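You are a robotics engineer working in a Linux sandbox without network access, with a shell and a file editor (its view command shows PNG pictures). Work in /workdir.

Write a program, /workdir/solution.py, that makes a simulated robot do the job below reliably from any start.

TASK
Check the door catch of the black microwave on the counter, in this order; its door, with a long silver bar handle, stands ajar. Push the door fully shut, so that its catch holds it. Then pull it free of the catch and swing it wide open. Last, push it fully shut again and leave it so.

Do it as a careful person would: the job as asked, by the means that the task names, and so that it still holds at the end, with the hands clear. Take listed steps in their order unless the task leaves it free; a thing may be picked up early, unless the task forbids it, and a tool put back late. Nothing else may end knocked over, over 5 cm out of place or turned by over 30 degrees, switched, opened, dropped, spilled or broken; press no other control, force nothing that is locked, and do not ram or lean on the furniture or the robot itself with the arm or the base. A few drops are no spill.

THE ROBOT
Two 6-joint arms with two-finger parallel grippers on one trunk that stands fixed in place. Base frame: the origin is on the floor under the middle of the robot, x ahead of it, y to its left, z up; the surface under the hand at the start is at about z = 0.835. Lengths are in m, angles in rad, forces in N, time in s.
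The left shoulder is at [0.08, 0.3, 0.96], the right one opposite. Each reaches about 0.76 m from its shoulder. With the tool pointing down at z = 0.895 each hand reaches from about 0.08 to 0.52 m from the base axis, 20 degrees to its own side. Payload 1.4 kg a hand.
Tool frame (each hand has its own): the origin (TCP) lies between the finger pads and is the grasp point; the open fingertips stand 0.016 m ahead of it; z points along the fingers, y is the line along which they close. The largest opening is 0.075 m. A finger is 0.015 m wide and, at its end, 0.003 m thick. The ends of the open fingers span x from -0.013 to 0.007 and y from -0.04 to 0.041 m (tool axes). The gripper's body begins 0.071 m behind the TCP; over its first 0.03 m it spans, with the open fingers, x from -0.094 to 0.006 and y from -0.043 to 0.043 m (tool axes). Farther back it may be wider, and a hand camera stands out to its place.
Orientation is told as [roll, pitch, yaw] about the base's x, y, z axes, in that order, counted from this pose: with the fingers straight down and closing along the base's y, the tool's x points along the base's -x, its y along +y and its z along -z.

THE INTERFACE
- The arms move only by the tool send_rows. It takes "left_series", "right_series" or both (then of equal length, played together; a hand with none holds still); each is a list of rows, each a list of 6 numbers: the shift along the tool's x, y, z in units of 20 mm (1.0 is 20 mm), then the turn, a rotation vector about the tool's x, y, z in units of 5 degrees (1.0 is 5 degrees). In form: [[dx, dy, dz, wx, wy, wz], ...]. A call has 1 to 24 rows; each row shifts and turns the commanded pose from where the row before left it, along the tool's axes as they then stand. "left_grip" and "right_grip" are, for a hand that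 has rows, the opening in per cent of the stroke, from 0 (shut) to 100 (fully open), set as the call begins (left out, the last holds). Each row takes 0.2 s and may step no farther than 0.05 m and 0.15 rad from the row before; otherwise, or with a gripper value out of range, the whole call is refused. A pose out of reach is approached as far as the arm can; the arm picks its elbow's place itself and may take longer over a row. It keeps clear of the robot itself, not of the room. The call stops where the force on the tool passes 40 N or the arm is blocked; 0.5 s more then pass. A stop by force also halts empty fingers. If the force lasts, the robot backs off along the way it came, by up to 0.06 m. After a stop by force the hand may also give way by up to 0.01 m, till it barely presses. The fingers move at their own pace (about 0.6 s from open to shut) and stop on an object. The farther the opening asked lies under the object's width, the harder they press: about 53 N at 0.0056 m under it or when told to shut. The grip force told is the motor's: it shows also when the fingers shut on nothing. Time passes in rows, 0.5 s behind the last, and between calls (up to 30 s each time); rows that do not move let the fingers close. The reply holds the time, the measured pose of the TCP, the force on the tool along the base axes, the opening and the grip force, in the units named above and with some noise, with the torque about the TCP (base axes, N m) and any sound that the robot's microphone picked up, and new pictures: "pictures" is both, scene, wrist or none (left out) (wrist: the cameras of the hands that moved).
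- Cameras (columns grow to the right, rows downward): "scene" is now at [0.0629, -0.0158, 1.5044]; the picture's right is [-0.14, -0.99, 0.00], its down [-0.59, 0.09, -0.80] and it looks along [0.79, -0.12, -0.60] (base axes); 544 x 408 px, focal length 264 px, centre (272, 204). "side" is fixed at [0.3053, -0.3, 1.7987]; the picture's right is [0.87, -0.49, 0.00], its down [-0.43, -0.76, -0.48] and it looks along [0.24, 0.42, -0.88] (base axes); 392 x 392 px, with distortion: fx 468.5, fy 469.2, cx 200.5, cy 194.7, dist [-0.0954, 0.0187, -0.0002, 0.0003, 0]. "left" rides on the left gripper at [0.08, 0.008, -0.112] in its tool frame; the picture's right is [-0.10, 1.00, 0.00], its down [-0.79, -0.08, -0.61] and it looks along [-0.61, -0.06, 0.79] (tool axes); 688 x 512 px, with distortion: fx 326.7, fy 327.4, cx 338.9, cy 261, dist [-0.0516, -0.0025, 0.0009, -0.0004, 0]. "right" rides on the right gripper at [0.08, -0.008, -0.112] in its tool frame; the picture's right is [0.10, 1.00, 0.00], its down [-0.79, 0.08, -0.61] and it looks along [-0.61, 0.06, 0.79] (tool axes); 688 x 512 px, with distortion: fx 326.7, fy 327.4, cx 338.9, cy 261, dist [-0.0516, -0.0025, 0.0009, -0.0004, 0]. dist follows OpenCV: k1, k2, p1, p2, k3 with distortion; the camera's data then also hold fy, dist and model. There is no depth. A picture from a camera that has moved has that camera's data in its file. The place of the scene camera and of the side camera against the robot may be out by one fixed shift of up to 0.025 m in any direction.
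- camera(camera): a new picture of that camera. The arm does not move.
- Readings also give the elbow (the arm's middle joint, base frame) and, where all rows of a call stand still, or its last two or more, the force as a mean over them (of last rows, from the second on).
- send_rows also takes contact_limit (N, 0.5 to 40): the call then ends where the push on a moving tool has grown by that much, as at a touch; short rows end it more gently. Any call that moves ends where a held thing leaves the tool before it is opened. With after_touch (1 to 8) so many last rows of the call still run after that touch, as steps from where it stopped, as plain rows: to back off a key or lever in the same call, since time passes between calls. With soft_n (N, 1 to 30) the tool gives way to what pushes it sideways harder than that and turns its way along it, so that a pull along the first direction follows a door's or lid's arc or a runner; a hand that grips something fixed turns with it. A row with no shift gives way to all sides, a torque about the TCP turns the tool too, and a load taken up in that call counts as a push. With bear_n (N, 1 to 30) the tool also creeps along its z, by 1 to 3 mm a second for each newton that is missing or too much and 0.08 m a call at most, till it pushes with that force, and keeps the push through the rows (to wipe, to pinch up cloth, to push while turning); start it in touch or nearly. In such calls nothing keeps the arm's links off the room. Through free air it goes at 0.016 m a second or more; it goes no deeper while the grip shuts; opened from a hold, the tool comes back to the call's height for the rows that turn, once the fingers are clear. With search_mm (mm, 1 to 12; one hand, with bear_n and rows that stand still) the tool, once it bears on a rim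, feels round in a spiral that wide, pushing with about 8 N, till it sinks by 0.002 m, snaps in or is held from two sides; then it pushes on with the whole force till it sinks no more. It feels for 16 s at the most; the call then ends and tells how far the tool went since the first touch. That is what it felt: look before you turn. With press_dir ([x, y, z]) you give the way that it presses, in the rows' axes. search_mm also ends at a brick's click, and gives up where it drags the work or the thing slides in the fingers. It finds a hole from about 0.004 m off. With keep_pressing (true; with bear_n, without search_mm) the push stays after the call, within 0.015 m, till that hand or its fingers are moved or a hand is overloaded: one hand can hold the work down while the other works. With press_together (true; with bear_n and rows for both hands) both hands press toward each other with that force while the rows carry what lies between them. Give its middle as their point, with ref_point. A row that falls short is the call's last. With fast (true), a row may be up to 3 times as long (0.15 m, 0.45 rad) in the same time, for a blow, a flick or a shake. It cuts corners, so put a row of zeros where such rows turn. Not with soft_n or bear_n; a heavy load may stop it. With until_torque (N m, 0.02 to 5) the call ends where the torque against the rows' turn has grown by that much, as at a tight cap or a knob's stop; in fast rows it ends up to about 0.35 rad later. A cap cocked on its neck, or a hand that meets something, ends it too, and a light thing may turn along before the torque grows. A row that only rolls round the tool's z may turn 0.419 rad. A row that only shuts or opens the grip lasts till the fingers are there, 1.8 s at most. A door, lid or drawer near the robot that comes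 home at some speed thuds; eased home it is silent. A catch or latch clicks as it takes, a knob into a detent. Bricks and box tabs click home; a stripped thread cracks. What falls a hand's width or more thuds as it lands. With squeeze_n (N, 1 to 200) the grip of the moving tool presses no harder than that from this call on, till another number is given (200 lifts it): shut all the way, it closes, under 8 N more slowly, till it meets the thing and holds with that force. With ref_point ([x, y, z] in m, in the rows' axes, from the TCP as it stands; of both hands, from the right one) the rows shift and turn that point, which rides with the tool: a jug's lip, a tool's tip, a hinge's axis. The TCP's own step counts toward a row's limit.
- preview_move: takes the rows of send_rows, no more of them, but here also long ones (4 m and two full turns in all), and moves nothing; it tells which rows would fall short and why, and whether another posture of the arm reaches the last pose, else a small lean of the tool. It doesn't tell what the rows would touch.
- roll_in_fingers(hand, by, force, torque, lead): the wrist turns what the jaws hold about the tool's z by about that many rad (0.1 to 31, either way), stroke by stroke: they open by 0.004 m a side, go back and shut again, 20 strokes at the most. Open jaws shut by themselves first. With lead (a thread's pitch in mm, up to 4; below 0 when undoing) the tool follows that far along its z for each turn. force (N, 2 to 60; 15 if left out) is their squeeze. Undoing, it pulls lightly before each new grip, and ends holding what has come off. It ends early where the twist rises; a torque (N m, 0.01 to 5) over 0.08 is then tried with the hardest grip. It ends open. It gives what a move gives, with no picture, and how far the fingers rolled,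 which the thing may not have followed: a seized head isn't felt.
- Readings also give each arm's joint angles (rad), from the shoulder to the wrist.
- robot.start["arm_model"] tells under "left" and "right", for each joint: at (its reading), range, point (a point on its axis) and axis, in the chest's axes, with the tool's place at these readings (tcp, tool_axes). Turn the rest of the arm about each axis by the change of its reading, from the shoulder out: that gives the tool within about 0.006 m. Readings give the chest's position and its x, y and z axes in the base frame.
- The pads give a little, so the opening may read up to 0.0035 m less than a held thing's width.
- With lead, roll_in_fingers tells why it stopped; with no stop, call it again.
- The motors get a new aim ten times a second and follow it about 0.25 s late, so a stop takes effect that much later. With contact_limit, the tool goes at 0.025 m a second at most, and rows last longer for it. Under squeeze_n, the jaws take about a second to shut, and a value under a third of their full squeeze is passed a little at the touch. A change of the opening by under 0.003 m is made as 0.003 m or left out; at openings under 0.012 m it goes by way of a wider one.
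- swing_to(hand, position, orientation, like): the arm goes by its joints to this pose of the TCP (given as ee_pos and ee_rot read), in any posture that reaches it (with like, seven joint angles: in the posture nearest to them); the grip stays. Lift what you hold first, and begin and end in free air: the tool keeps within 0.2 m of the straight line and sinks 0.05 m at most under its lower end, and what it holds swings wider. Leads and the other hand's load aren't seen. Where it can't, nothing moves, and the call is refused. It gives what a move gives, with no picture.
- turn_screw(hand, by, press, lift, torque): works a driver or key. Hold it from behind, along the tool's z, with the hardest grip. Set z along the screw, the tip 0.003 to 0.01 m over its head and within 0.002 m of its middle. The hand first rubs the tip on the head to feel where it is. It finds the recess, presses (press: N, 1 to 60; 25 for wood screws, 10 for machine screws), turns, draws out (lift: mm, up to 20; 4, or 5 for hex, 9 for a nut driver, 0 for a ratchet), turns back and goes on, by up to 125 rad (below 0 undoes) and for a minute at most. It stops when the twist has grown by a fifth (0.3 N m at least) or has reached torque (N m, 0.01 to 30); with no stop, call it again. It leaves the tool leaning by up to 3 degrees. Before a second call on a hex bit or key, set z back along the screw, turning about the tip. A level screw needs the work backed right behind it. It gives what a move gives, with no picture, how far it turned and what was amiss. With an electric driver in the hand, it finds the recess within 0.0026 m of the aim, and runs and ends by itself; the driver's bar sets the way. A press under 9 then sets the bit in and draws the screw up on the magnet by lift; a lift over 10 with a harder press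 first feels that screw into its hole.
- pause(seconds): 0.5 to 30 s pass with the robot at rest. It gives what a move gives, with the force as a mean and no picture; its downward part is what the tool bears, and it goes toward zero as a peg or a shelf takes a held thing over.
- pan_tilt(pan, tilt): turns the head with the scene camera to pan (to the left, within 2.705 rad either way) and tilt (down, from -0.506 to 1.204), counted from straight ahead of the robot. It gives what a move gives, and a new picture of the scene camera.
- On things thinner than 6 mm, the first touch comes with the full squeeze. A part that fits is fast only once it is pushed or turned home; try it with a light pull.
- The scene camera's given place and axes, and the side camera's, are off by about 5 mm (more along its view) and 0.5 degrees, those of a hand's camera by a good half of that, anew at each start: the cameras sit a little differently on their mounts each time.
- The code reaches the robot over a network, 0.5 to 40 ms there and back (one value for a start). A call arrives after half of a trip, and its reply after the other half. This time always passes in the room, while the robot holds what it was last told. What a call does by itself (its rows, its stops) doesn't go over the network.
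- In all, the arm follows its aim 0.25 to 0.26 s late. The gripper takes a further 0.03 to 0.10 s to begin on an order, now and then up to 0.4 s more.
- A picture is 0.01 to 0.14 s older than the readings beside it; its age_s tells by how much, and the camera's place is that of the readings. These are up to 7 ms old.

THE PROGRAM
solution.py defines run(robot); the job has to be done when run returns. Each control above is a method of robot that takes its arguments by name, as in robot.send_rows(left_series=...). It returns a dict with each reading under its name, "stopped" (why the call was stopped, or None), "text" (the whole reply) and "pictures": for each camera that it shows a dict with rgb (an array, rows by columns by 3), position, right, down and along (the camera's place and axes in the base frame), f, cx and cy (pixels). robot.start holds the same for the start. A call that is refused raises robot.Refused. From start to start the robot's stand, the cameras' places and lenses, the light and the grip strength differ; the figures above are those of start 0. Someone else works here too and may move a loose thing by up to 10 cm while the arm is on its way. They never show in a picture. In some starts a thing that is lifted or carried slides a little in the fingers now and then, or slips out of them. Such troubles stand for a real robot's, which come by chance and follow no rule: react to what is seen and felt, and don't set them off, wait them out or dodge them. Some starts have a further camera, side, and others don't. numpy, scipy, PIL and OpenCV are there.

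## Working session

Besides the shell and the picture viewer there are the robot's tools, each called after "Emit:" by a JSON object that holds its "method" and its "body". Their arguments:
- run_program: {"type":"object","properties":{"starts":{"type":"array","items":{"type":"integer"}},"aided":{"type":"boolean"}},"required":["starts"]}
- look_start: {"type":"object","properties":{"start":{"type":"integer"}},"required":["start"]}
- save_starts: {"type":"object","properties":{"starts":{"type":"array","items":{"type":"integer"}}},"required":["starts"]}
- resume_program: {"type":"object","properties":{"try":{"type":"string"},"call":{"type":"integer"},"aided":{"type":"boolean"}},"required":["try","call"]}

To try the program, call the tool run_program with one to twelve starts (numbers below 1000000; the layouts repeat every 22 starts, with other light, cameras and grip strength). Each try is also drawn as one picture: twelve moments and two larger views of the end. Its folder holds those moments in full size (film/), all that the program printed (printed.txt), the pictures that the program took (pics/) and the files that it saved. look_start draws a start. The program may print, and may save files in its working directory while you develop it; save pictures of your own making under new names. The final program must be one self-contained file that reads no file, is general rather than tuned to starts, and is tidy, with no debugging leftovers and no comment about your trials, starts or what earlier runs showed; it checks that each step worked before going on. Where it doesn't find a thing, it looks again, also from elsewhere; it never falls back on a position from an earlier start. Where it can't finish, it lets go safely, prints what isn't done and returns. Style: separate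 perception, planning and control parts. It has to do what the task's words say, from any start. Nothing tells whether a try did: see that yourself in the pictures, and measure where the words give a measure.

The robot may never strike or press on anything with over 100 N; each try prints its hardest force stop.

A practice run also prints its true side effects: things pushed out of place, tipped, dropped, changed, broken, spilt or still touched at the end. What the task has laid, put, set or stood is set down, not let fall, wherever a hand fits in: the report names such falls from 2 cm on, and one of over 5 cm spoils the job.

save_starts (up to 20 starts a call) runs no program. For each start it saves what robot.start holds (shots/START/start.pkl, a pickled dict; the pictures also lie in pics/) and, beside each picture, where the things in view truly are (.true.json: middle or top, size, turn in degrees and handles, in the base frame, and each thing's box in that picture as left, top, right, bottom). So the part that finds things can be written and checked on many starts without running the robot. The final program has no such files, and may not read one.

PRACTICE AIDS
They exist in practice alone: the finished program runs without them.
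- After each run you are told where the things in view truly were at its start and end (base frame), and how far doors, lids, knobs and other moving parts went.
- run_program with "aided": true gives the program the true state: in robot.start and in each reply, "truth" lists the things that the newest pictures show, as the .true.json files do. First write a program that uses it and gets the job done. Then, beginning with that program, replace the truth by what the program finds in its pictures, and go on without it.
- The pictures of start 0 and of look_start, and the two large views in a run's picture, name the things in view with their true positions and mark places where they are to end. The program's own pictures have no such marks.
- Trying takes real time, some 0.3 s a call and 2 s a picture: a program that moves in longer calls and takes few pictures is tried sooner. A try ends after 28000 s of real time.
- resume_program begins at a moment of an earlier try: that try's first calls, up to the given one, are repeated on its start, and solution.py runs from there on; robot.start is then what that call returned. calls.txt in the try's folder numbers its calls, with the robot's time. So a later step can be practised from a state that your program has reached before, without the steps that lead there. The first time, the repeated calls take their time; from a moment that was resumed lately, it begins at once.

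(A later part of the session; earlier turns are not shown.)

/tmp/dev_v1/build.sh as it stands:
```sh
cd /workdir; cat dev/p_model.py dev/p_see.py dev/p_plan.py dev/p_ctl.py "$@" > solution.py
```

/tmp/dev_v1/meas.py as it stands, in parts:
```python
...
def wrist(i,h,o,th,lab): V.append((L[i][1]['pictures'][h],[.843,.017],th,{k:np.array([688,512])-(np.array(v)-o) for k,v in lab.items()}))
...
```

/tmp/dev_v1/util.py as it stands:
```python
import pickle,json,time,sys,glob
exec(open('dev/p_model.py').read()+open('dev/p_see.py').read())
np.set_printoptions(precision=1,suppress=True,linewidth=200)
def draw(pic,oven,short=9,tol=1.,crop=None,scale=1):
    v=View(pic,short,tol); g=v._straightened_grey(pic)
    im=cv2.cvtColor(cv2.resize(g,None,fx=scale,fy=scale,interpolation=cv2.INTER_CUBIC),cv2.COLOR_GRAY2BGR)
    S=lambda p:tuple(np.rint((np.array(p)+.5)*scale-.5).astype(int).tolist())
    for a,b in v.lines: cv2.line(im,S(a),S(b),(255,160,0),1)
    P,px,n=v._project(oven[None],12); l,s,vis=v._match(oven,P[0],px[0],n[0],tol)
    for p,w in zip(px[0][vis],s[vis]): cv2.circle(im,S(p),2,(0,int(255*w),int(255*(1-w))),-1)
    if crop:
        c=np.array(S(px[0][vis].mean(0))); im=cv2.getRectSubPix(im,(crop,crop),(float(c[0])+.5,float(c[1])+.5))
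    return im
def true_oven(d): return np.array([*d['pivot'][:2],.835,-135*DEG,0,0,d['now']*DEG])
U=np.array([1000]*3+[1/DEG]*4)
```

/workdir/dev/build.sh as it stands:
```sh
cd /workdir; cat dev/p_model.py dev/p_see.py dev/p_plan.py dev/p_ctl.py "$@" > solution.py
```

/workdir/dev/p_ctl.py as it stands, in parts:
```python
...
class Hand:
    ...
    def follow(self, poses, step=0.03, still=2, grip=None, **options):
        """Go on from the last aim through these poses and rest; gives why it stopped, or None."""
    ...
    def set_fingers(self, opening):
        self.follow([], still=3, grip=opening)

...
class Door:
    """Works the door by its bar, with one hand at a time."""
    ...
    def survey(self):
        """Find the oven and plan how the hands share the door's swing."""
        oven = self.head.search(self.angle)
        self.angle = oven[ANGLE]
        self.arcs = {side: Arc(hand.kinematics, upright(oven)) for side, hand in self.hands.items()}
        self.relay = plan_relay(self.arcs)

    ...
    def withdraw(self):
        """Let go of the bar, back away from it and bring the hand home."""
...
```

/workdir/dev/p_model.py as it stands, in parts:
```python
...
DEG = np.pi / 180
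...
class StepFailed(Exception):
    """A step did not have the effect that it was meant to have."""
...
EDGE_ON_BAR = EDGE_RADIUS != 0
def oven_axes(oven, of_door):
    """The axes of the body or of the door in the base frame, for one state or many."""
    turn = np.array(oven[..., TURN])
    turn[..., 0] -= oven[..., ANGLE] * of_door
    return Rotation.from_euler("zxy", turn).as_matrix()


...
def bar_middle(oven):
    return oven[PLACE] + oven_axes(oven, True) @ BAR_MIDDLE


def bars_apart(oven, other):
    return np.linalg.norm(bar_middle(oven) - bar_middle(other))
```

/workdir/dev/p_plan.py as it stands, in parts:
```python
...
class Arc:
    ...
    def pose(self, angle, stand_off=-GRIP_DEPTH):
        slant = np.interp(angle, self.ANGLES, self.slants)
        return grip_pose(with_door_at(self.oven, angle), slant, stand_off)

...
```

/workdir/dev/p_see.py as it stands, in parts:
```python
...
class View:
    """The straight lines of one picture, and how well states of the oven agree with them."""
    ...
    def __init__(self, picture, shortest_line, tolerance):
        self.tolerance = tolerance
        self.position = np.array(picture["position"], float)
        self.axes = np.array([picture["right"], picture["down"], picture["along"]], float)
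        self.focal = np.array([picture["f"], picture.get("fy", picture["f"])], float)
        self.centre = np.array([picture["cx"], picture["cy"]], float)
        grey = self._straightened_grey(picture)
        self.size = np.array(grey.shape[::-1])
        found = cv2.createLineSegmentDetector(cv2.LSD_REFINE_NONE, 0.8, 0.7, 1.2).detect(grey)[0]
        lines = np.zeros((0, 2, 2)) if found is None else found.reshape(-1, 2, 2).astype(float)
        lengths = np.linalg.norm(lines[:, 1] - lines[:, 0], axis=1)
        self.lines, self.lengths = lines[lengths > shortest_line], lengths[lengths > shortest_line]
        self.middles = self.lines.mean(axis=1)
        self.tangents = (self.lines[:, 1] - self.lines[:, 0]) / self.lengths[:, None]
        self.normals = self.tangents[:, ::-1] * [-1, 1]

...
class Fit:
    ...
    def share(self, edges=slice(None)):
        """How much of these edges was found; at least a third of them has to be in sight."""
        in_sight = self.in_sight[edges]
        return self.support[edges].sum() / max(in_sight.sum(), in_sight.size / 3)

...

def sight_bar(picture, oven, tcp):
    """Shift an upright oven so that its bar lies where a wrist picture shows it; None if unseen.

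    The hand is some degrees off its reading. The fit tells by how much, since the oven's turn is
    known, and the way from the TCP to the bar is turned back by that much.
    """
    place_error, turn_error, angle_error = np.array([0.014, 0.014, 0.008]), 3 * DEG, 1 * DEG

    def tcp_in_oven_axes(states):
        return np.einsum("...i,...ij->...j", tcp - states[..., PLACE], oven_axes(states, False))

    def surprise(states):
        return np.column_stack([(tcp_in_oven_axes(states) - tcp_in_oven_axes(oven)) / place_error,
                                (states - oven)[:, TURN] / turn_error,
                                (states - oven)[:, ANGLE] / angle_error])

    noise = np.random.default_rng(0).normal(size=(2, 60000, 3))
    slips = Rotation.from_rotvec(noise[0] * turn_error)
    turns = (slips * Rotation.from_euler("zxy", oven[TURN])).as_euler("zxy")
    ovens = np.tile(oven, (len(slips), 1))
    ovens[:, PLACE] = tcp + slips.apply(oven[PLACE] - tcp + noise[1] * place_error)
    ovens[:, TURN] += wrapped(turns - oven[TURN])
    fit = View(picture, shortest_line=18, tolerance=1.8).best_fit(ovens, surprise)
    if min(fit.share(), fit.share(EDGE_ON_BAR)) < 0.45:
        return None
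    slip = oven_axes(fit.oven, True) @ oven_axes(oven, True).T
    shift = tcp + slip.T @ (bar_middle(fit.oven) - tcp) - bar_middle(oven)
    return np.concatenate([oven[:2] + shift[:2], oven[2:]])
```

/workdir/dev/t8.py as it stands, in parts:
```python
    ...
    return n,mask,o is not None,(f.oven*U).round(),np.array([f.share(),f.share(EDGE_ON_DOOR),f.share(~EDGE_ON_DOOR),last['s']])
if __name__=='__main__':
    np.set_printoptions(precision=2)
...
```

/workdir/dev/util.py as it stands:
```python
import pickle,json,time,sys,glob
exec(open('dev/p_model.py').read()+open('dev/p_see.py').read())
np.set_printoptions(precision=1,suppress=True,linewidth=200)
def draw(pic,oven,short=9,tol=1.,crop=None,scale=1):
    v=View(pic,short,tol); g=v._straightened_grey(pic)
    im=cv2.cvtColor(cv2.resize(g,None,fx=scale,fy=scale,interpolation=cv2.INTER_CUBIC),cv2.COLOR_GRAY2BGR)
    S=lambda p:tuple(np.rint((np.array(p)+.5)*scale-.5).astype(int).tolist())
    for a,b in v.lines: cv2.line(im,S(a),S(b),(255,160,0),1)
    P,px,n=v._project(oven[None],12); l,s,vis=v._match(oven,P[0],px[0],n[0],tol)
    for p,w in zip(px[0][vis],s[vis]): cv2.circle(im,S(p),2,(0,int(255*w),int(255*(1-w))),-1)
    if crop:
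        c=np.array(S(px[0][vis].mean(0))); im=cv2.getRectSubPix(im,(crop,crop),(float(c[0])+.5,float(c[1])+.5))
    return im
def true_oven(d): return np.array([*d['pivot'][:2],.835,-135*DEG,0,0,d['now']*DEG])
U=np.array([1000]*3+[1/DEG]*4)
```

Emit:
{"method": "run_program", "body": {"starts": [56,21,74,47,60,71,36,67], "aided": true}}

```text
start 56: the program ran to its end; ended at 195 s after 83 calls; force stops 0; side effects: none; picture: runs/010_start56/film.png
truly, at the start (base frame, m): microwave door middle [0.686, -0.126, 0.991], turned to 25.0 degrees (shut 0.0, open 100.0); microwave timer dial middle [0.549, -0.328, 0.943], turned to -0.0 degrees (shut 0.0, open 300.0); microwave power dial middle [0.549, -0.328, 1.051], turned to 180.0 degrees (shut 0.0, open 180.0); top tool drawer middle [0.527, -0.527, 0.592], slid to 0.0 (shut 0.0, open 0.39); sandwich press plate middle [0.276, -0.743, 0.921], turned to -0.0 degrees (shut 0.0, open 100.0)
truly, at the end (base frame, m): microwave door middle [0.731, -0.185, 0.991], turned to -0.0 degrees (shut 0.0, open 100.0); microwave power dial middle [0.549, -0.328, 1.051], turned to 180.0 degrees (shut 0.0, open 180.0); microwave timer dial middle [0.549, -0.328, 0.943], turned to -0.0 degrees (shut 0.0, open 300.0); toaster oven timer dial middle [0.68, -0.413, 1.208], turned to -0.0 degrees (shut 0.0, open 270.0)
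truly, parts that move: microwave door turns from 0 (shut) to 100 (open) degrees: 25 at the start, -0 to 95.4 on the way, -0 at the end; microwave timer dial turns from 0 (shut) to 300 (open) degrees: -0 at the start, -0 to -0 on the way, -0 at the end; microwave power dial turns from 0 (shut) to 180 (open) degrees: 180 at the start, 180 to 180 on the way, 180 at the end; top tool drawer slides from 0 (shut) to 390 (open) mm: 0 at the start, 0 to 0 on the way, 0 at the end; sandwich press plate turns from 0 (shut) to 100 (open) degrees: -0 at the start, -0 to -0 on the way, -0 at the end; toaster oven timer dial turns from 0 (shut) to 270 (open) degrees: -0 at the start, -0 to -0 on the way, -0 at the end; microwave turntable turns from 0 (shut) to 90 (open) degrees: 0 at the start, 0 to 0 on the way, 0 at the end; toaster oven door turns from 0 (shut) to 88 (open) degrees: -0 at the start, -0 to -0 on the way, -0 at the end
Done: push the door shut (door at 0.4 degrees).
Done: pull it wide open (door at 95.0 degrees).
Done: push it shut again (door at 0.6 degrees).

start 21: the program ran to its end; ended at 204 s after 87 calls; force stops 0; side effects: none; picture: runs/010_start21/film.png
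truly, at the start (base frame, m): microwave door middle [0.651, -0.09, 0.991], turned to 25.0 degrees (shut 0.0, open 100.0); microwave timer dial middle [0.514, -0.293, 0.943], turned to -0.0 degrees (shut 0.0, open 300.0); microwave power dial middle [0.514, -0.293, 1.051], turned to 180.0 degrees (shut 0.0, open 180.0); top tool drawer middle [0.491, -0.491, 0.592], slid to 0.0 (shut 0.0, open 0.39); sandwich press middle [0.259, -0.725, 0.866], turned -135.0 degrees
truly, at the end (base frame, m): microwave door middle [0.696, -0.15, 0.991], turned to -0.0 degrees (shut 0.0, open 100.0); microwave power dial middle [0.514, -0.293, 1.051], turned to 180.0 degrees (shut 0.0, open 180.0); microwave timer dial middle [0.514, -0.293, 0.943], turned to -0.0 degrees (shut 0.0, open 300.0); toaster oven timer dial middle [0.644, -0.378, 1.208], turned to -0.0 degrees (shut 0.0, open 270.0); sandwich press plate middle [0.241, -0.708, 0.921], turned to -0.0 degrees (shut 0.0, open 100.0); toaster oven temperature dial middle [0.644, -0.378, 1.284], turned to 0.0 degrees (shut 0.0, open 270.0)
truly, parts that move: microwave door turns from 0 (shut) to 100 (open) degrees: 25 at the start, -0 to 95.9 on the way, -0 at the end; microwave timer dial turns from 0 (shut) to 300 (open) degrees: -0 at the start, -0 to -0 on the way, -0 at the end; microwave power dial turns from 0 (shut) to 180 (open) degrees: 180 at the start, 180 to 180 on the way, 180 at the end; top tool drawer slides from 0 (shut) to 390 (open) mm: 0 at the start, 0 to 0 on the way, 0 at the end; toaster oven timer dial turns from 0 (shut) to 270 (open) degrees: -0 at the start, -0 to -0 on the way, -0 at the end; microwave turntable turns from 0 (shut) to 90 (open) degrees: 0 at the start, 0 to 0 on the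 way, 0 at the end; toaster oven door turns from 0 (shut) to 88 (open) degrees: -0 at the start, -0 to -0 on the way, -0 at the end; toaster oven temperature dial turns from 0 (shut) to 270 (open) degrees: 0 at the start, 0 to 0 on the way, 0 at the end
Done: push the door shut (door at 0.7 degrees).
Done: pull it wide open (door at 95.0 degrees).
Done: push it shut again (door at 0.7 degrees).

start 74: the program ran to its end; ended at 198 s after 84 calls; force stops 0; side effects: none; picture: runs/010_start74/film.png
truly, at the start (base frame, m): microwave door middle [0.651, -0.09, 0.991], turned to 25.0 degrees (shut 0.0, open 100.0); microwave timer dial middle [0.514, -0.293, 0.943], turned to -0.0 degrees (shut 0.0, open 300.0); microwave power dial middle [0.514, -0.293, 1.051], turned to 180.0 degrees (shut 0.0, open 180.0); top tool drawer middle [0.491, -0.491, 0.592], slid to 0.0 (shut 0.0, open 0.39); sandwich press plate middle [0.241, -0.708, 0.921], turned to -0.0 degrees (shut 0.0, open 100.0); sandwich press middle [0.259, -0.725, 0.866], turned -135.0 degrees
truly, at the end (base frame, m): microwave door middle [0.696, -0.15, 0.991], turned to -0.0 degrees (shut 0.0, open 100.0); microwave power dial middle [0.514, -0.293, 1.051], turned to 180.0 degrees (shut 0.0, open 180.0); microwave timer dial middle [0.514, -0.293, 0.943], turned to -0.0 degrees (shut 0.0, open 300.0); toaster oven timer dial middle [0.644, -0.378, 1.208], turned to -0.0 degrees (shut 0.0, open 270.0); sandwich press plate middle [0.241, -0.708, 0.921], turned to -0.0 degrees (shut 0.0, open 100.0); toaster oven temperature dial middle [0.644, -0.378, 1.284], turned to 0.0 degrees (shut 0.0, open 270.0); sandwich press middle [0.259, -0.725, 0.866], turned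 -135.0 degrees
truly, parts that move: microwave door turns from 0 (shut) to 100 (open) degrees: 25 at the start, -0 to 94 on the way, -0 at the end; microwave timer dial turns from 0 (shut) to 300 (open) degrees: -0 at the start, -0 to -0 on the way, -0 at the end; microwave power dial turns from 0 (shut) to 180 (open) degrees: 180 at the start, 180 to 180 on the way, 180 at the end; top tool drawer slides from 0 (shut) to 390 (open) mm: 0 at the start, 0 to 0 on the way, 0 at the end; sandwich press plate turns from 0 (shut) to 100 (open) degrees: -0 at the start, -0 to -0 on the way, -0 at the end; toaster oven timer dial turns from 0 (shut) to 270 (open) degrees: -0 at the start, -0 to -0 on the way, -0 at the end; microwave turntable turns from 0 (shut) to 90 (open) degrees: 0 at the start, 0 to 0 on the way, 0 at the end; toaster oven door turns from 0 (shut) to 88 (open) degrees: -0 at the start, -0 to -0 on the way, -0 at the end
Done: push the door shut (door at 0.8 degrees).
Done: pull it wide open (door at 92.8 degrees).
Done: push it shut again (door at 0.8 degrees).

start 47: the program ran to its end; ended at 197 s after 85 calls; force stops 0; side effects: none; picture: runs/010_start47/film.png
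truly, at the start (base frame, m): microwave door middle [0.686, -0.055, 0.991], turned to 25.0 degrees (shut 0.0, open 100.0); microwave timer dial middle [0.549, -0.257, 0.943], turned to -0.0 degrees (shut 0.0, open 300.0); microwave power dial middle [0.549, -0.257, 1.051], turned to 180.0 degrees (shut 0.0, open 180.0); sandwich press plate middle [0.276, -0.672, 0.921], turned to -0.0 degrees (shut 0.0, open 100.0); sandwich press middle [0.294, -0.69, 0.866], turned -135.0 degrees; top tool drawer middle [0.527, -0.456, 0.592], slid to 0.0 (shut 0.0, open 0.39)
truly, at the end (base frame, m): microwave door middle [0.731, -0.114, 0.991], turned to -0.0 degrees (shut 0.0, open 100.0); microwave power dial middle [0.549, -0.257, 1.051], turned to 180.0 degrees (shut 0.0, open 180.0); microwave timer dial middle [0.549, -0.257, 0.943], turned to -0.0 degrees (shut 0.0, open 300.0); sandwich press plate middle [0.276, -0.672, 0.921], turned to -0.0 degrees (shut 0.0, open 100.0); sandwich press middle [0.294, -0.69, 0.866], turned -135.0 degrees; toaster oven timer dial middle [0.68, -0.342, 1.208], turned to -0.0 degrees (shut 0.0, open 270.0)
truly, parts that move: microwave door turns from 0 (shut) to 100 (open) degrees: 25 at the start, 0 to 93.4 on the way, -0 at the end; microwave timer dial turns from 0 (shut) to 300 (open) degrees: -0 at the start, -0 to -0 on the way, -0 at the end; microwave power dial turns from 0 (shut) to 180 (open) degrees: 180 at the start, 180 to 180 on the way, 180 at the end; sandwich press plate turns from 0 (shut) to 100 (open) degrees: -0 at the start, -0 to -0 on the way, -0 at the end; top tool drawer slides from 0 (shut) to 390 (open) mm: 0 at the start, 0 to 0 on the way, 0 at the end; toaster oven timer dial turns from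 0 (shut) to 270 (open) degrees: -0 at the start, -0 to -0 on the way, -0 at the end; microwave turntable turns from 0 (shut) to 90 (open) degrees: 0 at the start, 0 to 0 on the way, 0 at the end; toaster oven door turns from 0 (shut) to 88 (open) degrees: -0 at the start, -0 to -0 on the way, -0 at the end
Done: push the door shut (door at 1.0 degrees).
Done: pull it wide open (door at 93.1 degrees).
Done: push it shut again (door at 0.9 degrees).

start 60: the program ran to its end; ended at 196 s after 84 calls; force stops 0; side effects: none; picture: runs/010_start60/film.png
truly, at the start (base frame, m): microwave door middle [0.651, -0.09, 0.991], turned to 25.0 degrees (shut 0.0, open 100.0); microwave timer dial middle [0.514, -0.293, 0.943], turned to -0.0 degrees (shut 0.0, open 300.0); microwave power dial middle [0.514, -0.293, 1.051], turned to 180.0 degrees (shut 0.0, open 180.0); top tool drawer middle [0.491, -0.491, 0.592], slid to 0.0 (shut 0.0, open 0.39); sandwich press plate middle [0.241, -0.708, 0.921], turned to -0.0 degrees (shut 0.0, open 100.0)
truly, at the end (base frame, m): microwave door middle [0.696, -0.15, 0.991], turned to 0.0 degrees (shut 0.0, open 100.0); microwave power dial middle [0.514, -0.293, 1.051], turned to 180.0 degrees (shut 0.0, open 180.0); microwave timer dial middle [0.514, -0.293, 0.943], turned to -0.0 degrees (shut 0.0, open 300.0); toaster oven timer dial middle [0.644, -0.378, 1.208], turned to -0.0 degrees (shut 0.0, open 270.0); sandwich press plate middle [0.241, -0.708, 0.921], turned to -0.0 degrees (shut 0.0, open 100.0); sandwich press middle [0.259, -0.725, 0.866], turned -135.0 degrees; toaster oven temperature dial middle [0.644, -0.378, 1.284], turned to -0.0 degrees (shut 0.0, open 270.0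)
truly, parts that move: microwave door turns from 0 (shut) to 100 (open) degrees: 25 at the start, 0 to 94.5 on the way, 0 at the end; microwave timer dial turns from 0 (shut) to 300 (open) degrees: -0 at the start, -0 to -0 on the way, -0 at the end; microwave power dial turns from 0 (shut) to 180 (open) degrees: 180 at the start, 180 to 180 on the way, 180 at the end; top tool drawer slides from 0 (shut) to 390 (open) mm: 0 at the start, 0 to 0 on the way, 0 at the end; sandwich press plate turns from 0 (shut) to 100 (open) degrees: -0 at the start, -0 to -0 on the way, -0 at the end; toaster oven timer dial turns from 0 (shut) to 270 (open) degrees: -0 at the start, -0 to -0 on the way, -0 at the end; microwave turntable turns from 0 (shut) to 90 (open) degrees: 0 at the start, 0 to 0 on the way, 0 at the end; toaster oven temperature dial turns from 0 (shut) to 270 (open) degrees: -0 at the start, -0 to -0 on the way, -0 at the end
Done: push the door shut (door at 0.8 degrees).
Done: pull it wide open (door at 94.4 degrees).
Done: push it shut again (door at 0.8 degrees).

start 71: the program ran to its end; ended at 197 s after 84 calls; force stops 0; side effects: none; picture: runs/010_start71/film.png
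truly, at the start (base frame, m): microwave door middle [0.651, -0.09, 0.991], turned to 25.0 degrees (shut 0.0, open 100.0); microwave timer dial middle [0.514, -0.293, 0.943], turned to -0.0 degrees (shut 0.0, open 300.0); microwave power dial middle [0.514, -0.293, 1.051], turned to 180.0 degrees (shut 0.0, open 180.0); top tool drawer middle [0.491, -0.491, 0.592], slid to 0.0 (shut 0.0, open 0.39); sandwich press plate middle [0.241, -0.708, 0.921], turned to -0.0 degrees (shut 0.0, open 100.0)
truly, at the end (base frame, m): microwave door middle [0.696, -0.15, 0.991], turned to -0.0 degrees (shut 0.0, open 100.0); microwave power dial middle [0.514, -0.293, 1.051], turned to 180.0 degrees (shut 0.0, open 180.0); microwave timer dial middle [0.514, -0.293, 0.943], turned to -0.0 degrees (shut 0.0, open 300.0); toaster oven timer dial middle [0.644, -0.378, 1.208], turned to -0.0 degrees (shut 0.0, open 270.0); sandwich press plate middle [0.241, -0.708, 0.921], turned to -0.0 degrees (shut 0.0, open 100.0); sandwich press middle [0.259, -0.725, 0.866], turned -135.0 degrees; toaster oven temperature dial middle [0.644, -0.378, 1.284], turned to 0.0 degrees (shut 0.0, open 270.0)
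truly, parts that move: microwave door turns from 0 (shut) to 100 (open) degrees: 25 at the start, -0 to 96.5 on the way, -0 at the end; microwave timer dial turns from 0 (shut) to 300 (open) degrees: -0 at the start, -0 to -0 on the way, -0 at the end; microwave power dial turns from 0 (shut) to 180 (open) degrees: 180 at the start, 180 to 180 on the way, 180 at the end; top tool drawer slides from 0 (shut) to 390 (open) mm: 0 at the start, 0 to 0 on the way, 0 at the end; sandwich press plate turns from 0 (shut) to 100 (open) degrees: -0 at the start, -0 to -0 on the way, -0 at the end; toaster oven timer dial turns from 0 (shut) to 270 (open) degrees: -0 at the start, -0 to -0 on the way, -0 at the end; microwave turntable turns from 0 (shut) to 90 (open) degrees: 0 at the start, 0 to 0 on the way, 0 at the end; toaster oven door turns from 0 (shut) to 88 (open) degrees: -0 at the start, -0 to -0 on the way, -0 at the end
Done: push the door shut (door at 1.0 degrees).
Done: pull it wide open (door at 97.0 degrees).
Done: push it shut again (door at 1.0 degrees).

start 36: the program ran to its end; ended at 195 s after 83 calls; force stops 0; side effects: none; picture: runs/010_start36/film.png
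truly, at the start (base frame, m): microwave door middle [0.686, -0.126, 0.991], turned to 25.0 degrees (shut 0.0, open 100.0); microwave timer dial middle [0.549, -0.328, 0.943], turned to -0.0 degrees (shut 0.0, open 300.0); microwave power dial middle [0.549, -0.328, 1.051], turned to 180.0 degrees (shut 0.0, open 180.0); top tool drawer middle [0.527, -0.527, 0.592], slid to 0.0 (shut 0.0, open 0.39)
truly, at the end (base frame, m): microwave door middle [0.731, -0.185, 0.991], turned to -0.0 degrees (shut 0.0, open 100.0); microwave power dial middle [0.549, -0.328, 1.051], turned to 180.0 degrees (shut 0.0, open 180.0); microwave timer dial middle [0.549, -0.328, 0.943], turned to -0.0 degrees (shut 0.0, open 300.0); toaster oven timer dial middle [0.68, -0.413, 1.208], turned to -0.0 degrees (shut 0.0, open 270.0)
truly, parts that move: microwave door turns from 0 (shut) to 100 (open) degrees: 25 at the start, 0 to 93.9 on the way, -0 at the end; microwave timer dial turns from 0 (shut) to 300 (open) degrees: -0 at the start, -0 to -0 on the way, -0 at the end; microwave power dial turns from 0 (shut) to 180 (open) degrees: 180 at the start, 180 to 180 on the way, 180 at the end; top tool drawer slides from 0 (shut) to 390 (open) mm: 0 at the start, 0 to 0 on the way, 0 at the end; toaster oven timer dial turns from 0 (shut) to 270 (open) degrees: -0 at the start, -0 to -0 on the way, -0 at the end; microwave turntable turns from 0 (shut) to 90 (open) degrees: 0 at the start, 0 to 0 on the way, 0 at the end; toaster oven door turns from 0 (shut) to 88 (open) degrees: -0 at the start, -0 to -0 on the way, -0 at the end; toaster oven temperature dial turns from 0 (shut) to 270 (open) degrees: -0 at the start, -0 to -0 on the way, -0 at the end
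Done: push the door shut (door at 0.7 degrees).
Done: pull it wide open (door at 93.3 degrees).
Done: push it shut again (door at 0.8 degrees).

start 67: the program ran to its end; ended at 197 s after 84 calls; force stops 0; side effects: none; picture: runs/010_start67/film.png
truly, at the start (base frame, m): microwave door middle [0.686, -0.126, 0.991], turned to 25.0 degrees (shut 0.0, open 100.0); microwave timer dial middle [0.549, -0.328, 0.943], turned to -0.0 degrees (shut 0.0, open 300.0); microwave power dial middle [0.549, -0.328, 1.051], turned to 180.0 degrees (shut 0.0, open 180.0); top tool drawer middle [0.527, -0.527, 0.592], slid to 0.0 (shut 0.0, open 0.39)
truly, at the end (base frame, m): microwave door middle [0.731, -0.185, 0.991], turned to -0.0 degrees (shut 0.0, open 100.0); microwave power dial middle [0.549, -0.328, 1.051], turned to 180.0 degrees (shut 0.0, open 180.0); microwave timer dial middle [0.549, -0.328, 0.943], turned to -0.0 degrees (shut 0.0, open 300.0); toaster oven timer dial middle [0.68, -0.413, 1.208], turned to -0.0 degrees (shut 0.0, open 270.0)
truly, parts that move: microwave door turns from 0 (shut) to 100 (open) degrees: 25 at the start, -0 to 96.3 on the way, -0 at the end; microwave timer dial turns from 0 (shut) to 300 (open) degrees: -0 at the start, -0 to -0 on the way, -0 at the end; microwave power dial turns from 0 (shut) to 180 (open) degrees: 180 at the start, 180 to 180 on the way, 180 at the end; top tool drawer slides from 0 (shut) to 390 (open) mm: 0 at the start, 0 to 0 on the way, 0 at the end; sandwich press plate turns from 0 (shut) to 100 (open) degrees: -0 at the start, -0 to -0 on the way, -0 at the end; toaster oven timer dial turns from 0 (shut) to 270 (open) degrees: -0 at the start,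 -0 to -0 on the way, -0 at the end; microwave turntable turns from 0 (shut) to 90 (open) degrees: 0 at the start, 0 to 0 on the way, 0 at the end; toaster oven door turns from 0 (shut) to 88 (open) degrees: -0 at the start, -0 to -0 on the way, -0 at the end
Done: push the door shut (door at 0.4 degrees).
Done: pull it wide open (door at 95.6 degrees).
Done: push it shut again (door at 0.3 degrees).
```

```bash
cd /workdir && python dev/stats.py 008
```

```text
(no output)
```

```bash
cd /workdir && python dev/stats.py 010 && python - <<'E'
import cv2,numpy as np
rows=[]
for g in (1,2,3,4):
    rows.append(np.hstack([cv2.putText(cv2.resize((255*(cv2.imread(f'runs/010_start{s}/grip{g}.jpg')[150:430,240:440]/255.)**.6).astype(np.uint8),(180,252)),f'{s}/{g}',(3,14),0,.5,(0,255,255)) for s in (56,21,74,47,60,71,36,67)]))
cv2.imwrite('/tmp/grips.png',np.vstack(rows))
E
```

```text
010_start21 none 0 looks 8 find[0.59 0.47 0.75 0.  ] read[0.58 0.49 0.58 0.  ] sigh[0.53 0.63 0.29 0.67]
    F _appro 6 _line_ 4 _take_ 5 _carry 9 _press 19 _let_g 8 withdr 5 err 16 w 0.0106 0.0112 [('pr', 11), ('pr', 13)] [(-4, -8), (-1, -7), (16, 23), (15, 17), (-6, -8)] []
010_start36 none 0 looks 8 find[0.6  0.48 0.78 0.18] read[0.51 0.42 0.46 0.  ] sigh[0.65 0.69 0.34 0.66]
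    F _appro 6 _line_ 5 _take_ 6 _carry 9 _press 19 _let_g 9 withdr 6 err 12 w 0.0103 0.0115 [('pr', 19), ('pr', 18)] [(0, -2), (2, 4), (4, 0), (7, -3), (1, -3)] [('_let_go/set_fingers', 0.6, -0.0)]
010_start47 none 0 looks 8 find[0.67 0.62 0.69 0.32] read[0.58 0.52 0.57 0.  ] sigh[0.59 0.6  0.33 0.56]
    F _appro 8 _line_ 5 _take_ 5 _carry 9 _press 16 _let_g 8 withdr 5 err 10 w 0.0108 0.0117 [('pr', 16), ('pr', 12)] [(-1, 0), (1, 4), (-2, -9), (-4, -9), (0, 2)] []
010_start56 none 0 looks 8 find[0.57 0.45 0.78 0.  ] read[0.53 0.43 0.5  0.  ] sigh[0.65 0.69 0.41 0.65]
    F _appro 6 _line_ 5 _take_ 5 _carry 9 _press 17 _let_g 7 withdr 5 err 12 w 0.0094 0.0114 [('pr', 15), ('pr', 17)] [(4, -7), (2, -7), (2, -9), (1, -9), (2, -9)] [('_let_go/set_fingers', 0.5, -0.0)]
010_start60 none 0 looks 8 find[0.59 0.47 0.79 0.02] read[0.6  0.45 0.63 0.  ] sigh[0.64 0.65 0.33 0.64]
    F _appro 5 _line_ 4 _take_ 6 _carry 8 _press 15 _let_g 10 withdr 4 err 9 w 0.0104 0.0111 [('pr', 15), ('pr', 14)] [(-4, -20), (-4, -18), (-4, -12), (-4, -13), (-3, -21)] []
010_start67 none 0 looks 8 find[0.63 0.53 0.77 0.  ] read[0.65 0.59 0.62 0.  ] sigh[0.63 0.69 0.32 0.65]
    F _appro 5 _line_ 5 _take_ 5 _carry 9 _press 17 _let_g 9 withdr 5 err 11 w 0.0099 0.0108 [('pr', 17), ('pr', 15)] [(-2, -20), (-2, -19), (-8, -19), (-12, -10), (-3, -21)] [('_let_go/set_fingers', 0.6, -0.0), ('_let_go', 95.8, 96.3), ('_let_go/set_fingers', 0.5, -0.0)]
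010_start71 none 0 looks 8 find[0.6  0.49 0.72 0.41] read[0.59 0.46 0.49 0.  ] sigh[0.61 0.69 0.32 0.64]
    F _appro 5 _line_ 4 _take_ 7 _carry 8 _press 15 _let_g 10 withdr 6 err 10 w 0.01 0.0111 [('pr', 13), ('pr', 15)] [(-5, -14), (-5, -8), (-1, 1), (6, 0), (-7, -12)] []
010_start74 none 0 looks 8 find[0.7  0.66 0.78 0.6 ] read[0.57 0.48 0.51 0.  ] sigh[0.66 0.7  0.4  0.64]
    F _appro 6 _line_ 4 _take_ 6 _carry 8 _press 16 _let_g 10 withdr 5 err 9 w 0.0099 0.0109 [('pr', 15), ('pr', 14)] [(-1, -8), (2, -3), (-1, -2), (5, 0), (-2, -5)] []
```

View /tmp/grips.png

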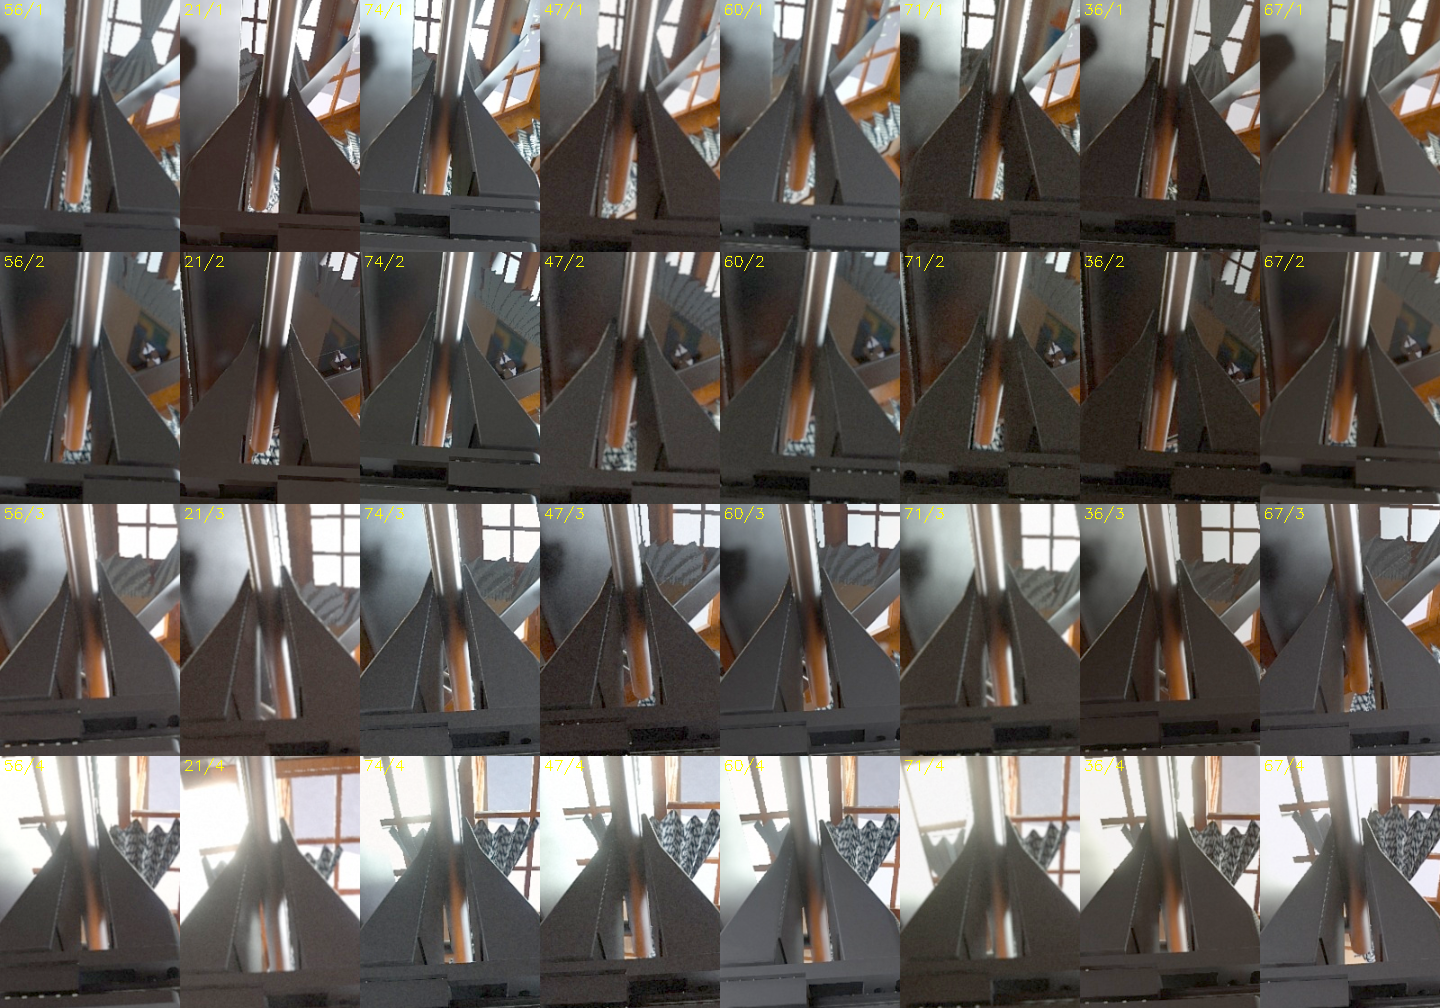

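```bash
cd /workdir && grep -n -A14 "_approach/travel left" runs/010_start21/trace.txt | head -24 | cut -c1-170; cat > dev/t9.py <<'E'
import os; os.environ['OMP_NUM_THREADS']='1'; os.environ['OPENBLAS_NUM_THREADS']='1'
exec(open('dev/util.py').read())
D=[];S=[]
for d in sorted(glob.glob('runs/00[67]_*')+glob.glob('runs/010_*')):
    L=[l for l in pickle.load(open(d+'/log.pkl','rb')) if l[0]=='sight_bar']
    if len(L)!=8: continue
    for i in range(0,8,2):
        D.append((d,i,L[i][1],L[i+1][1],L[i+1][2]))
        S.append([bars_apart(L[i][1][1],L[i+1][2]),bars_apart(L[i][2],L[i+1][2])])
S=np.array(S).reshape(-1,4,2)*1000
print('first error',np.sort(S[:,[0,2],0].ravel())); print('disagreement',np.sort(S[...,1].ravel())[-20:])
pickle.dump(D,open('dev/wrist.pkl','wb'))
E
python dev/t9.py
```

```text
47:107.0 _approach/travel left err [-1.6  2.4  0.2] F [-1.0, 4.5, 1.1] w 0.075   door 22.9 bar yz [ -3.2 127.6]
48-108.2 _line_up left err [-1.6  2.4  0.2] F [-0.6, 3.6, 0.7] w 0.075   door 22.9 bar yz [ -3.2 127.6]
49-   fit [ 785.   -57.   854.3 -136.8   -8.6   -2.6   22.3] share 0.56 door 0.66 body 0.30 bar 0.67
50-   sight_bar [ 469.1 -108.   991. ]
51-112.2 _line_up left err [0.2 2.5 3.4] F [-0.9, 3.6, 0.4] w 0.075   door 22.9 bar yz [ 13.3 107.8]
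52-   fit [ 786.1  -57.8  850.1 -136.7   -8.5   -2.8   22.7] share 0.53 door 0.63 body 0.29 bar 0.69
53-   sight_bar [ 468.7 -106.6  991. ]
54:116.2 _approach/travel left err [-3.9 -1.1  1.6] F [-2.9, 3.9, 0.6] w 0.042   door 22.9 bar yz [16.3 81.4]
55:119.6 _approach/travel left err [ 0.1 -1.6 -0.6] F [-4.1, 3.5, 1.3] w 0.042   door 22.9 bar yz [15.5 22.6]
56-121.1 _take_bar/set_fingers left err [ 1.4 -4.5 -0.1] F [-1.8, 2.7, 0.1] w 0.0122   door 21.6 bar yz [13.7 23.2]
57-130.3 _carry left err [  1.9   9.4 -11.4] F [-8.5, 2.7, 0.5] w 0.0112   door 95.6 bar yz [16.4 16. ]
58-131.8 _let_go left err [ 1.5  2.  -0.9] F [-5.2, 0.5, 0.2] w 0.0112   door 95.8 bar yz [14.8 17.2]
59-133.1 _let_go/set_fingers left err [ 1.8  1.9 -0.9] F [-2.7, 0.8, 0.8] w 0.0313   door 95.8 bar yz [14.7 16.9]
60-   fit [ 803.9  -16.8  841.6 -135.2   -0.2   -0.1   95. ] share 0.64 door 0.54 body 0.73 bar 0.00
61-   read_door_angle 95.0
62-   fit [ 803.9  -16.8  841.6 -135.2   -0.2   -0.1   95. ] share 0.62 door 0.51 body 0.74 bar 0.00
63-   read_door_angle 94.96
64-139.5 _take_bar/set_fingers left err [ 2.   2.  -0.9] F [-2.2, -0.6, 0.5] w 0.0112   door 95.9 bar yz [14.5 16.9]
65-148.8 _carry left err [ 4.9 -1.4  0.3] F [1.4, 4.5, 0.4] w 0.0106   door 22.1 bar yz [15.7 17.4]
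66-149.9 _let_go left err [ 1.   0.4 -0.5] F [-2.3, 4.2, 0.9] w 0.0106   door 22.1 bar yz [15.1 16.6]
67-151.3 _let_go/set_fingers left err [ 1.1  0.3 -0.4] F [-1.6, 3.5, 0.5] w 0.0316   door 22.1 bar yz [15.1 16.4]
68-154.4 withdraw/travel left err [  3.5  -2.4 -11. ] F [2.5, -3.0, -0.8] w 0.0316   door 22.1 bar yz [ 14.8 132.5]
69-158.6 withdraw/travel left err [15.7  0.2  2.6] F [-3.9, -0.3, -2.8] w 0.0316   door 22.1 bar yz [-404.7   27.7]
first error [ 3.3  3.5  3.6  4.7  4.9  5.   5.8  6.1  7.2  7.4  7.6  7.7  7.7  8.1  8.1  8.7 10.1 12.8 13.  13.3 13.6 13.8 14.  15.3 16.4 16.5 17.8 18.3 18.5 19.  19.2 19.4 19.4 20.5 21.  21.5 23.1 24.9 26.2
 26.3 27.7 27.8 28.4 31.5]
disagreement [3.4 3.4 3.4 3.5 3.6 3.6 3.8 4.  4.1 4.1 4.2 4.3 4.3 4.4 4.4 4.5 4.8 5.1 6.  7. ]
```

```bash
cd /workdir && cat > dev/t10.py <<'E'
import os; os.environ['OMP_NUM_THREADS']='1'; os.environ['OPENBLAS_NUM_THREADS']='1'
exec(open('dev/util.py').read())
from multiprocessing import Pool
D=pickle.load(open('dev/wrist.pkl','rb'))
src=open('dev/p_see.py').read(); src=src[src.index('def sight_bar'):]
last={}
_bf=View.best_fit
def b(self,*a,**k):
    f=_bf(self,*a,**k); last['f']=f; return f
View.best_fit=b
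def variant(*pairs):
    s=src
    for a,c in pairs: assert a in s; s=s.replace(a,c)
    g=dict(globals()); exec(s,g); return g['sight_bar']
V=[sight_bar,variant(('[0.014, 0.014, 0.008]), 3 * DEG','[0.018, 0.018, 0.011]), 4 * DEG')),
   variant(('[0.014, 0.014, 0.008]), 3 * DEG','[0.018, 0.018, 0.011]), 4 * DEG'),('60000','150000'),('ovens, surprise)','ovens, surprise, 200)'))]
def one(k):
    d,i,(pic,oven,tcp),_,final=D[k]; rng=np.random.default_rng(k)
    ref=sight_bar(pic,final,tcp); f=last['f'].oven; slip=oven_axes(f,True)@oven_axes(final,True).T
    v=rng.normal(size=3); R=Rotation.from_rotvec(v/np.linalg.norm(v)*float(sys.argv[1])*DEG).as_matrix()@slip.T
    p=dict(pic); p['position']=tcp+R@(np.array(pic['position'])-tcp)
    for n in('right','down','along'): p[n]=R@np.array(pic[n])
    a=rng.uniform(0,7); o=ref.copy(); o[:2]+=float(sys.argv[2])/1000*np.array([np.cos(a),np.sin(a)])
    out=[]
    for fn in V:
        r=fn(p,o,tcp); out.append(-1 if r is None else bars_apart(r,ref)*1000)
    dz=(slip.T@(bar_middle(f)-tcp)+tcp-bar_middle(final))[2]
    return out+[Rotation.from_matrix(slip).magnitude()/DEG,dz*1000]
if __name__=='__main__':
    R=np.array(Pool(2).map(one,[k for k in range(len(D)) if D[k][1] in(0,4)]))
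    for j in range(len(V)): print(j,'ok',((R[:,j]>=0)&(R[:,j]<7)).sum(),'none',(R[:,j]<0).sum(),'wrong',np.sort(R[R[:,j]>=7,j]))
    print('slip',np.sort(R[:,-2])); print('dz',np.sort(R[:,-1]))
E
time python dev/t10.py 9 40
```

```text
0 ok 31 none 1 wrong [ 8.8 10.  10.6 10.9 11.5 11.5 11.9 12.6 13.3 14.1 15.6 47.9]
1 ok 43 none 0 wrong [50.1]
2 ok 43 none 0 wrong [62.2]
slip [0.4 0.7 1.  1.1 1.2 1.4 1.4 1.6 1.7 1.7 1.8 1.8 1.9 2.1 2.1 2.2 2.4 2.5 2.6 2.7 2.8 2.8 2.9 3.  3.2 3.2 3.3 3.5 3.6 3.8 4.1 4.5 4.6 4.6 4.7 4.7 5.  5.  5.3 5.3 5.6 6.5 8.5 9. ]
dz [-8.6 -8.5 -7.6 -5.8 -4.3 -3.7 -3.4 -2.8 -2.8 -1.9 -1.4 -1.  -0.9 -0.9 -0.2 -0.1  0.3  0.4  0.8  1.3  1.3  1.7  1.7  2.1  2.9  2.9  3.2  3.5  4.7  5.1  5.7  6.6  6.9  7.6  7.7  8.9  9.1  9.8  9.8
  9.9 10.2 11.6 13.9 16.6]
real	5m16.561s
user	9m23.384s
sys	0m3.440s
```

```bash
cd /workdir && sed -i 's/np.array(\[0.014, 0.014, 0.008\]), 3 \* DEG/np.array([0.018, 0.018, 0.011]), 4 * DEG/' dev/p_see.py && grep -n "place_error, turn" dev/p_see.py && cat > dev/t11.py <<'E'
import os; os.environ['OMP_NUM_THREADS']='1'; os.environ['OPENBLAS_NUM_THREADS']='1'
exec(open('dev/util.py').read())
from multiprocessing import Pool
D=pickle.load(open('dev/wrist.pkl','rb'))
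last={}
_bf=View.best_fit
def b(self,*a,**k):
    f=_bf(self,*a,**k); last['f']=f; return f
View.best_fit=b
def one(k):
    d,i,a,c,final=D[k]; out=[]
    for args in(a,c):
        r=sight_bar(*args); f=last['f']; out+=[-1 if r is None else bars_apart(r,final)*1000,f.share()*100,f.share(EDGE_ON_BAR)*100]
        if args is a: r0=r
    return out+[-1 if r is None or r0 is None else bars_apart(r,r0)*1000]
if __name__=='__main__':
    R=np.array(Pool(2).map(one,range(len(D))))
    for j in range(7): s=np.sort(R[:,j]); print(j,s[:5],s[-8:])
E
time python dev/t11.py
```

```text
195:    place_error, turn_error, angle_error = np.array([0.018, 0.018, 0.011]), 4 * DEG, 1 * DEG
0 [0.1 0.1 0.6 0.7 0.8] [4.4 4.5 4.6 4.8 5.1 5.4 5.5 6. ]
1 [56.5 56.7 56.7 60.5 61.1] [77.7 77.7 79.  79.8 80.8 80.9 81.4 82.2]
2 [55.3 55.8 56.8 59.5 60.3] [93.9 93.9 94.5 94.6 95.1 95.2 96.3 96.5]
3 [0. 0. 0. 0. 0.] [0.8 1.  1.3 1.6 1.8 2.3 2.6 6.6]
4 [52.3 53.5 58.7 59.4 59.5] [76.1 76.7 76.7 78.1 78.3 79.5 80.  82.5]
5 [58.6 59.8 59.8 61.  61.2] [93.8 93.9 94.2 94.4 94.5 95.5 95.7 96.6]
6 [0.3 0.5 0.5 0.6 0.6] [4.5 4.5 4.6 4.6 5.1 5.4 5.8 6.4]
real	3m47.428s
user	7m18.340s
sys	0m2.992s
```

```bash
cd /workdir && python - <<'E'
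import pickle
ids={round(float(pickle.load(open(f'shots/{n}/start.pkl','rb'))['pictures']['left']['f']),1):n for n in range(15,21)}
print(ids); assert len(ids)==6
open('dev/p_fault.py','w').write('''

# ---- practice fault injection (not part of the final program)
_IDS=%r
_run2=run
def run(robot):
    n=_IDS[min(_IDS,key=lambda f:abs(f-robot.start['pictures']['left']['f']))]; print('fault',n)
    C={}
    def nth(k): C[k]=C.get(k,0)+1; return C[k]
    lu,ca,ph=Door._line_up,Door._carry,Door._press_home
    def line_up(self):
        lu(self); k=nth('lu'); R=self.hand.pose[1]
        if n==15 and k==1: self.arc.oven[:2]-=0.035*R[:2,2]
        if n==15 and k==3: self.arc.oven[:2]+=0.022*R[:2,1]
        if n==16 and k==2: self.arc.oven[:2]+=0.022*R[:2,1]
    def slip(self,at,goal):
        ca(self,at); self.hand.follow([self.hand.pose]); self.hand.set_fingers(30); p,R=self.hand.aim
        self.hand.follow([(p-0.035*R[:,2],R)],step=.01); self.hand.set_fingers(0); self.angle=goal
        raise StepFailed('injected slip')
    def carry(self,goal,**k):
        if n==17 and goal>90*DEG and nth('c')==1: slip(self,60*DEG,goal)
        if n==19 and self.angle>85*DEG and nth('c')==1: slip(self,88*DEG,88*DEG)
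        if n==20 and k and nth('c')==1: slip(self,self.angle,goal)
        ca(self,goal,**k)
    def press(self):
        if n==18 and nth('p')==1: ca(self,1.5*DEG); self.angle=0.0; return False
        c=ph(self); return c and n!=18
    Door._line_up,Door._carry,Door._press_home=line_up,carry,press
    if n==19:
        robot.start['head pan, tilt']=[1.6,0.6]
        Door.recover=lambda self:(self.withdraw(),self.survey())
    _run2(robot)
'''%ids)
E
sh dev/build.sh dev/p_dbg.py dev/p_fault.py
```

```text
{326.7: 20}Traceback (most recent call last):
  File "<stdin>", line 3, in <module>
AssertionError
cat: dev/p_fault.py: No such file or directory
```

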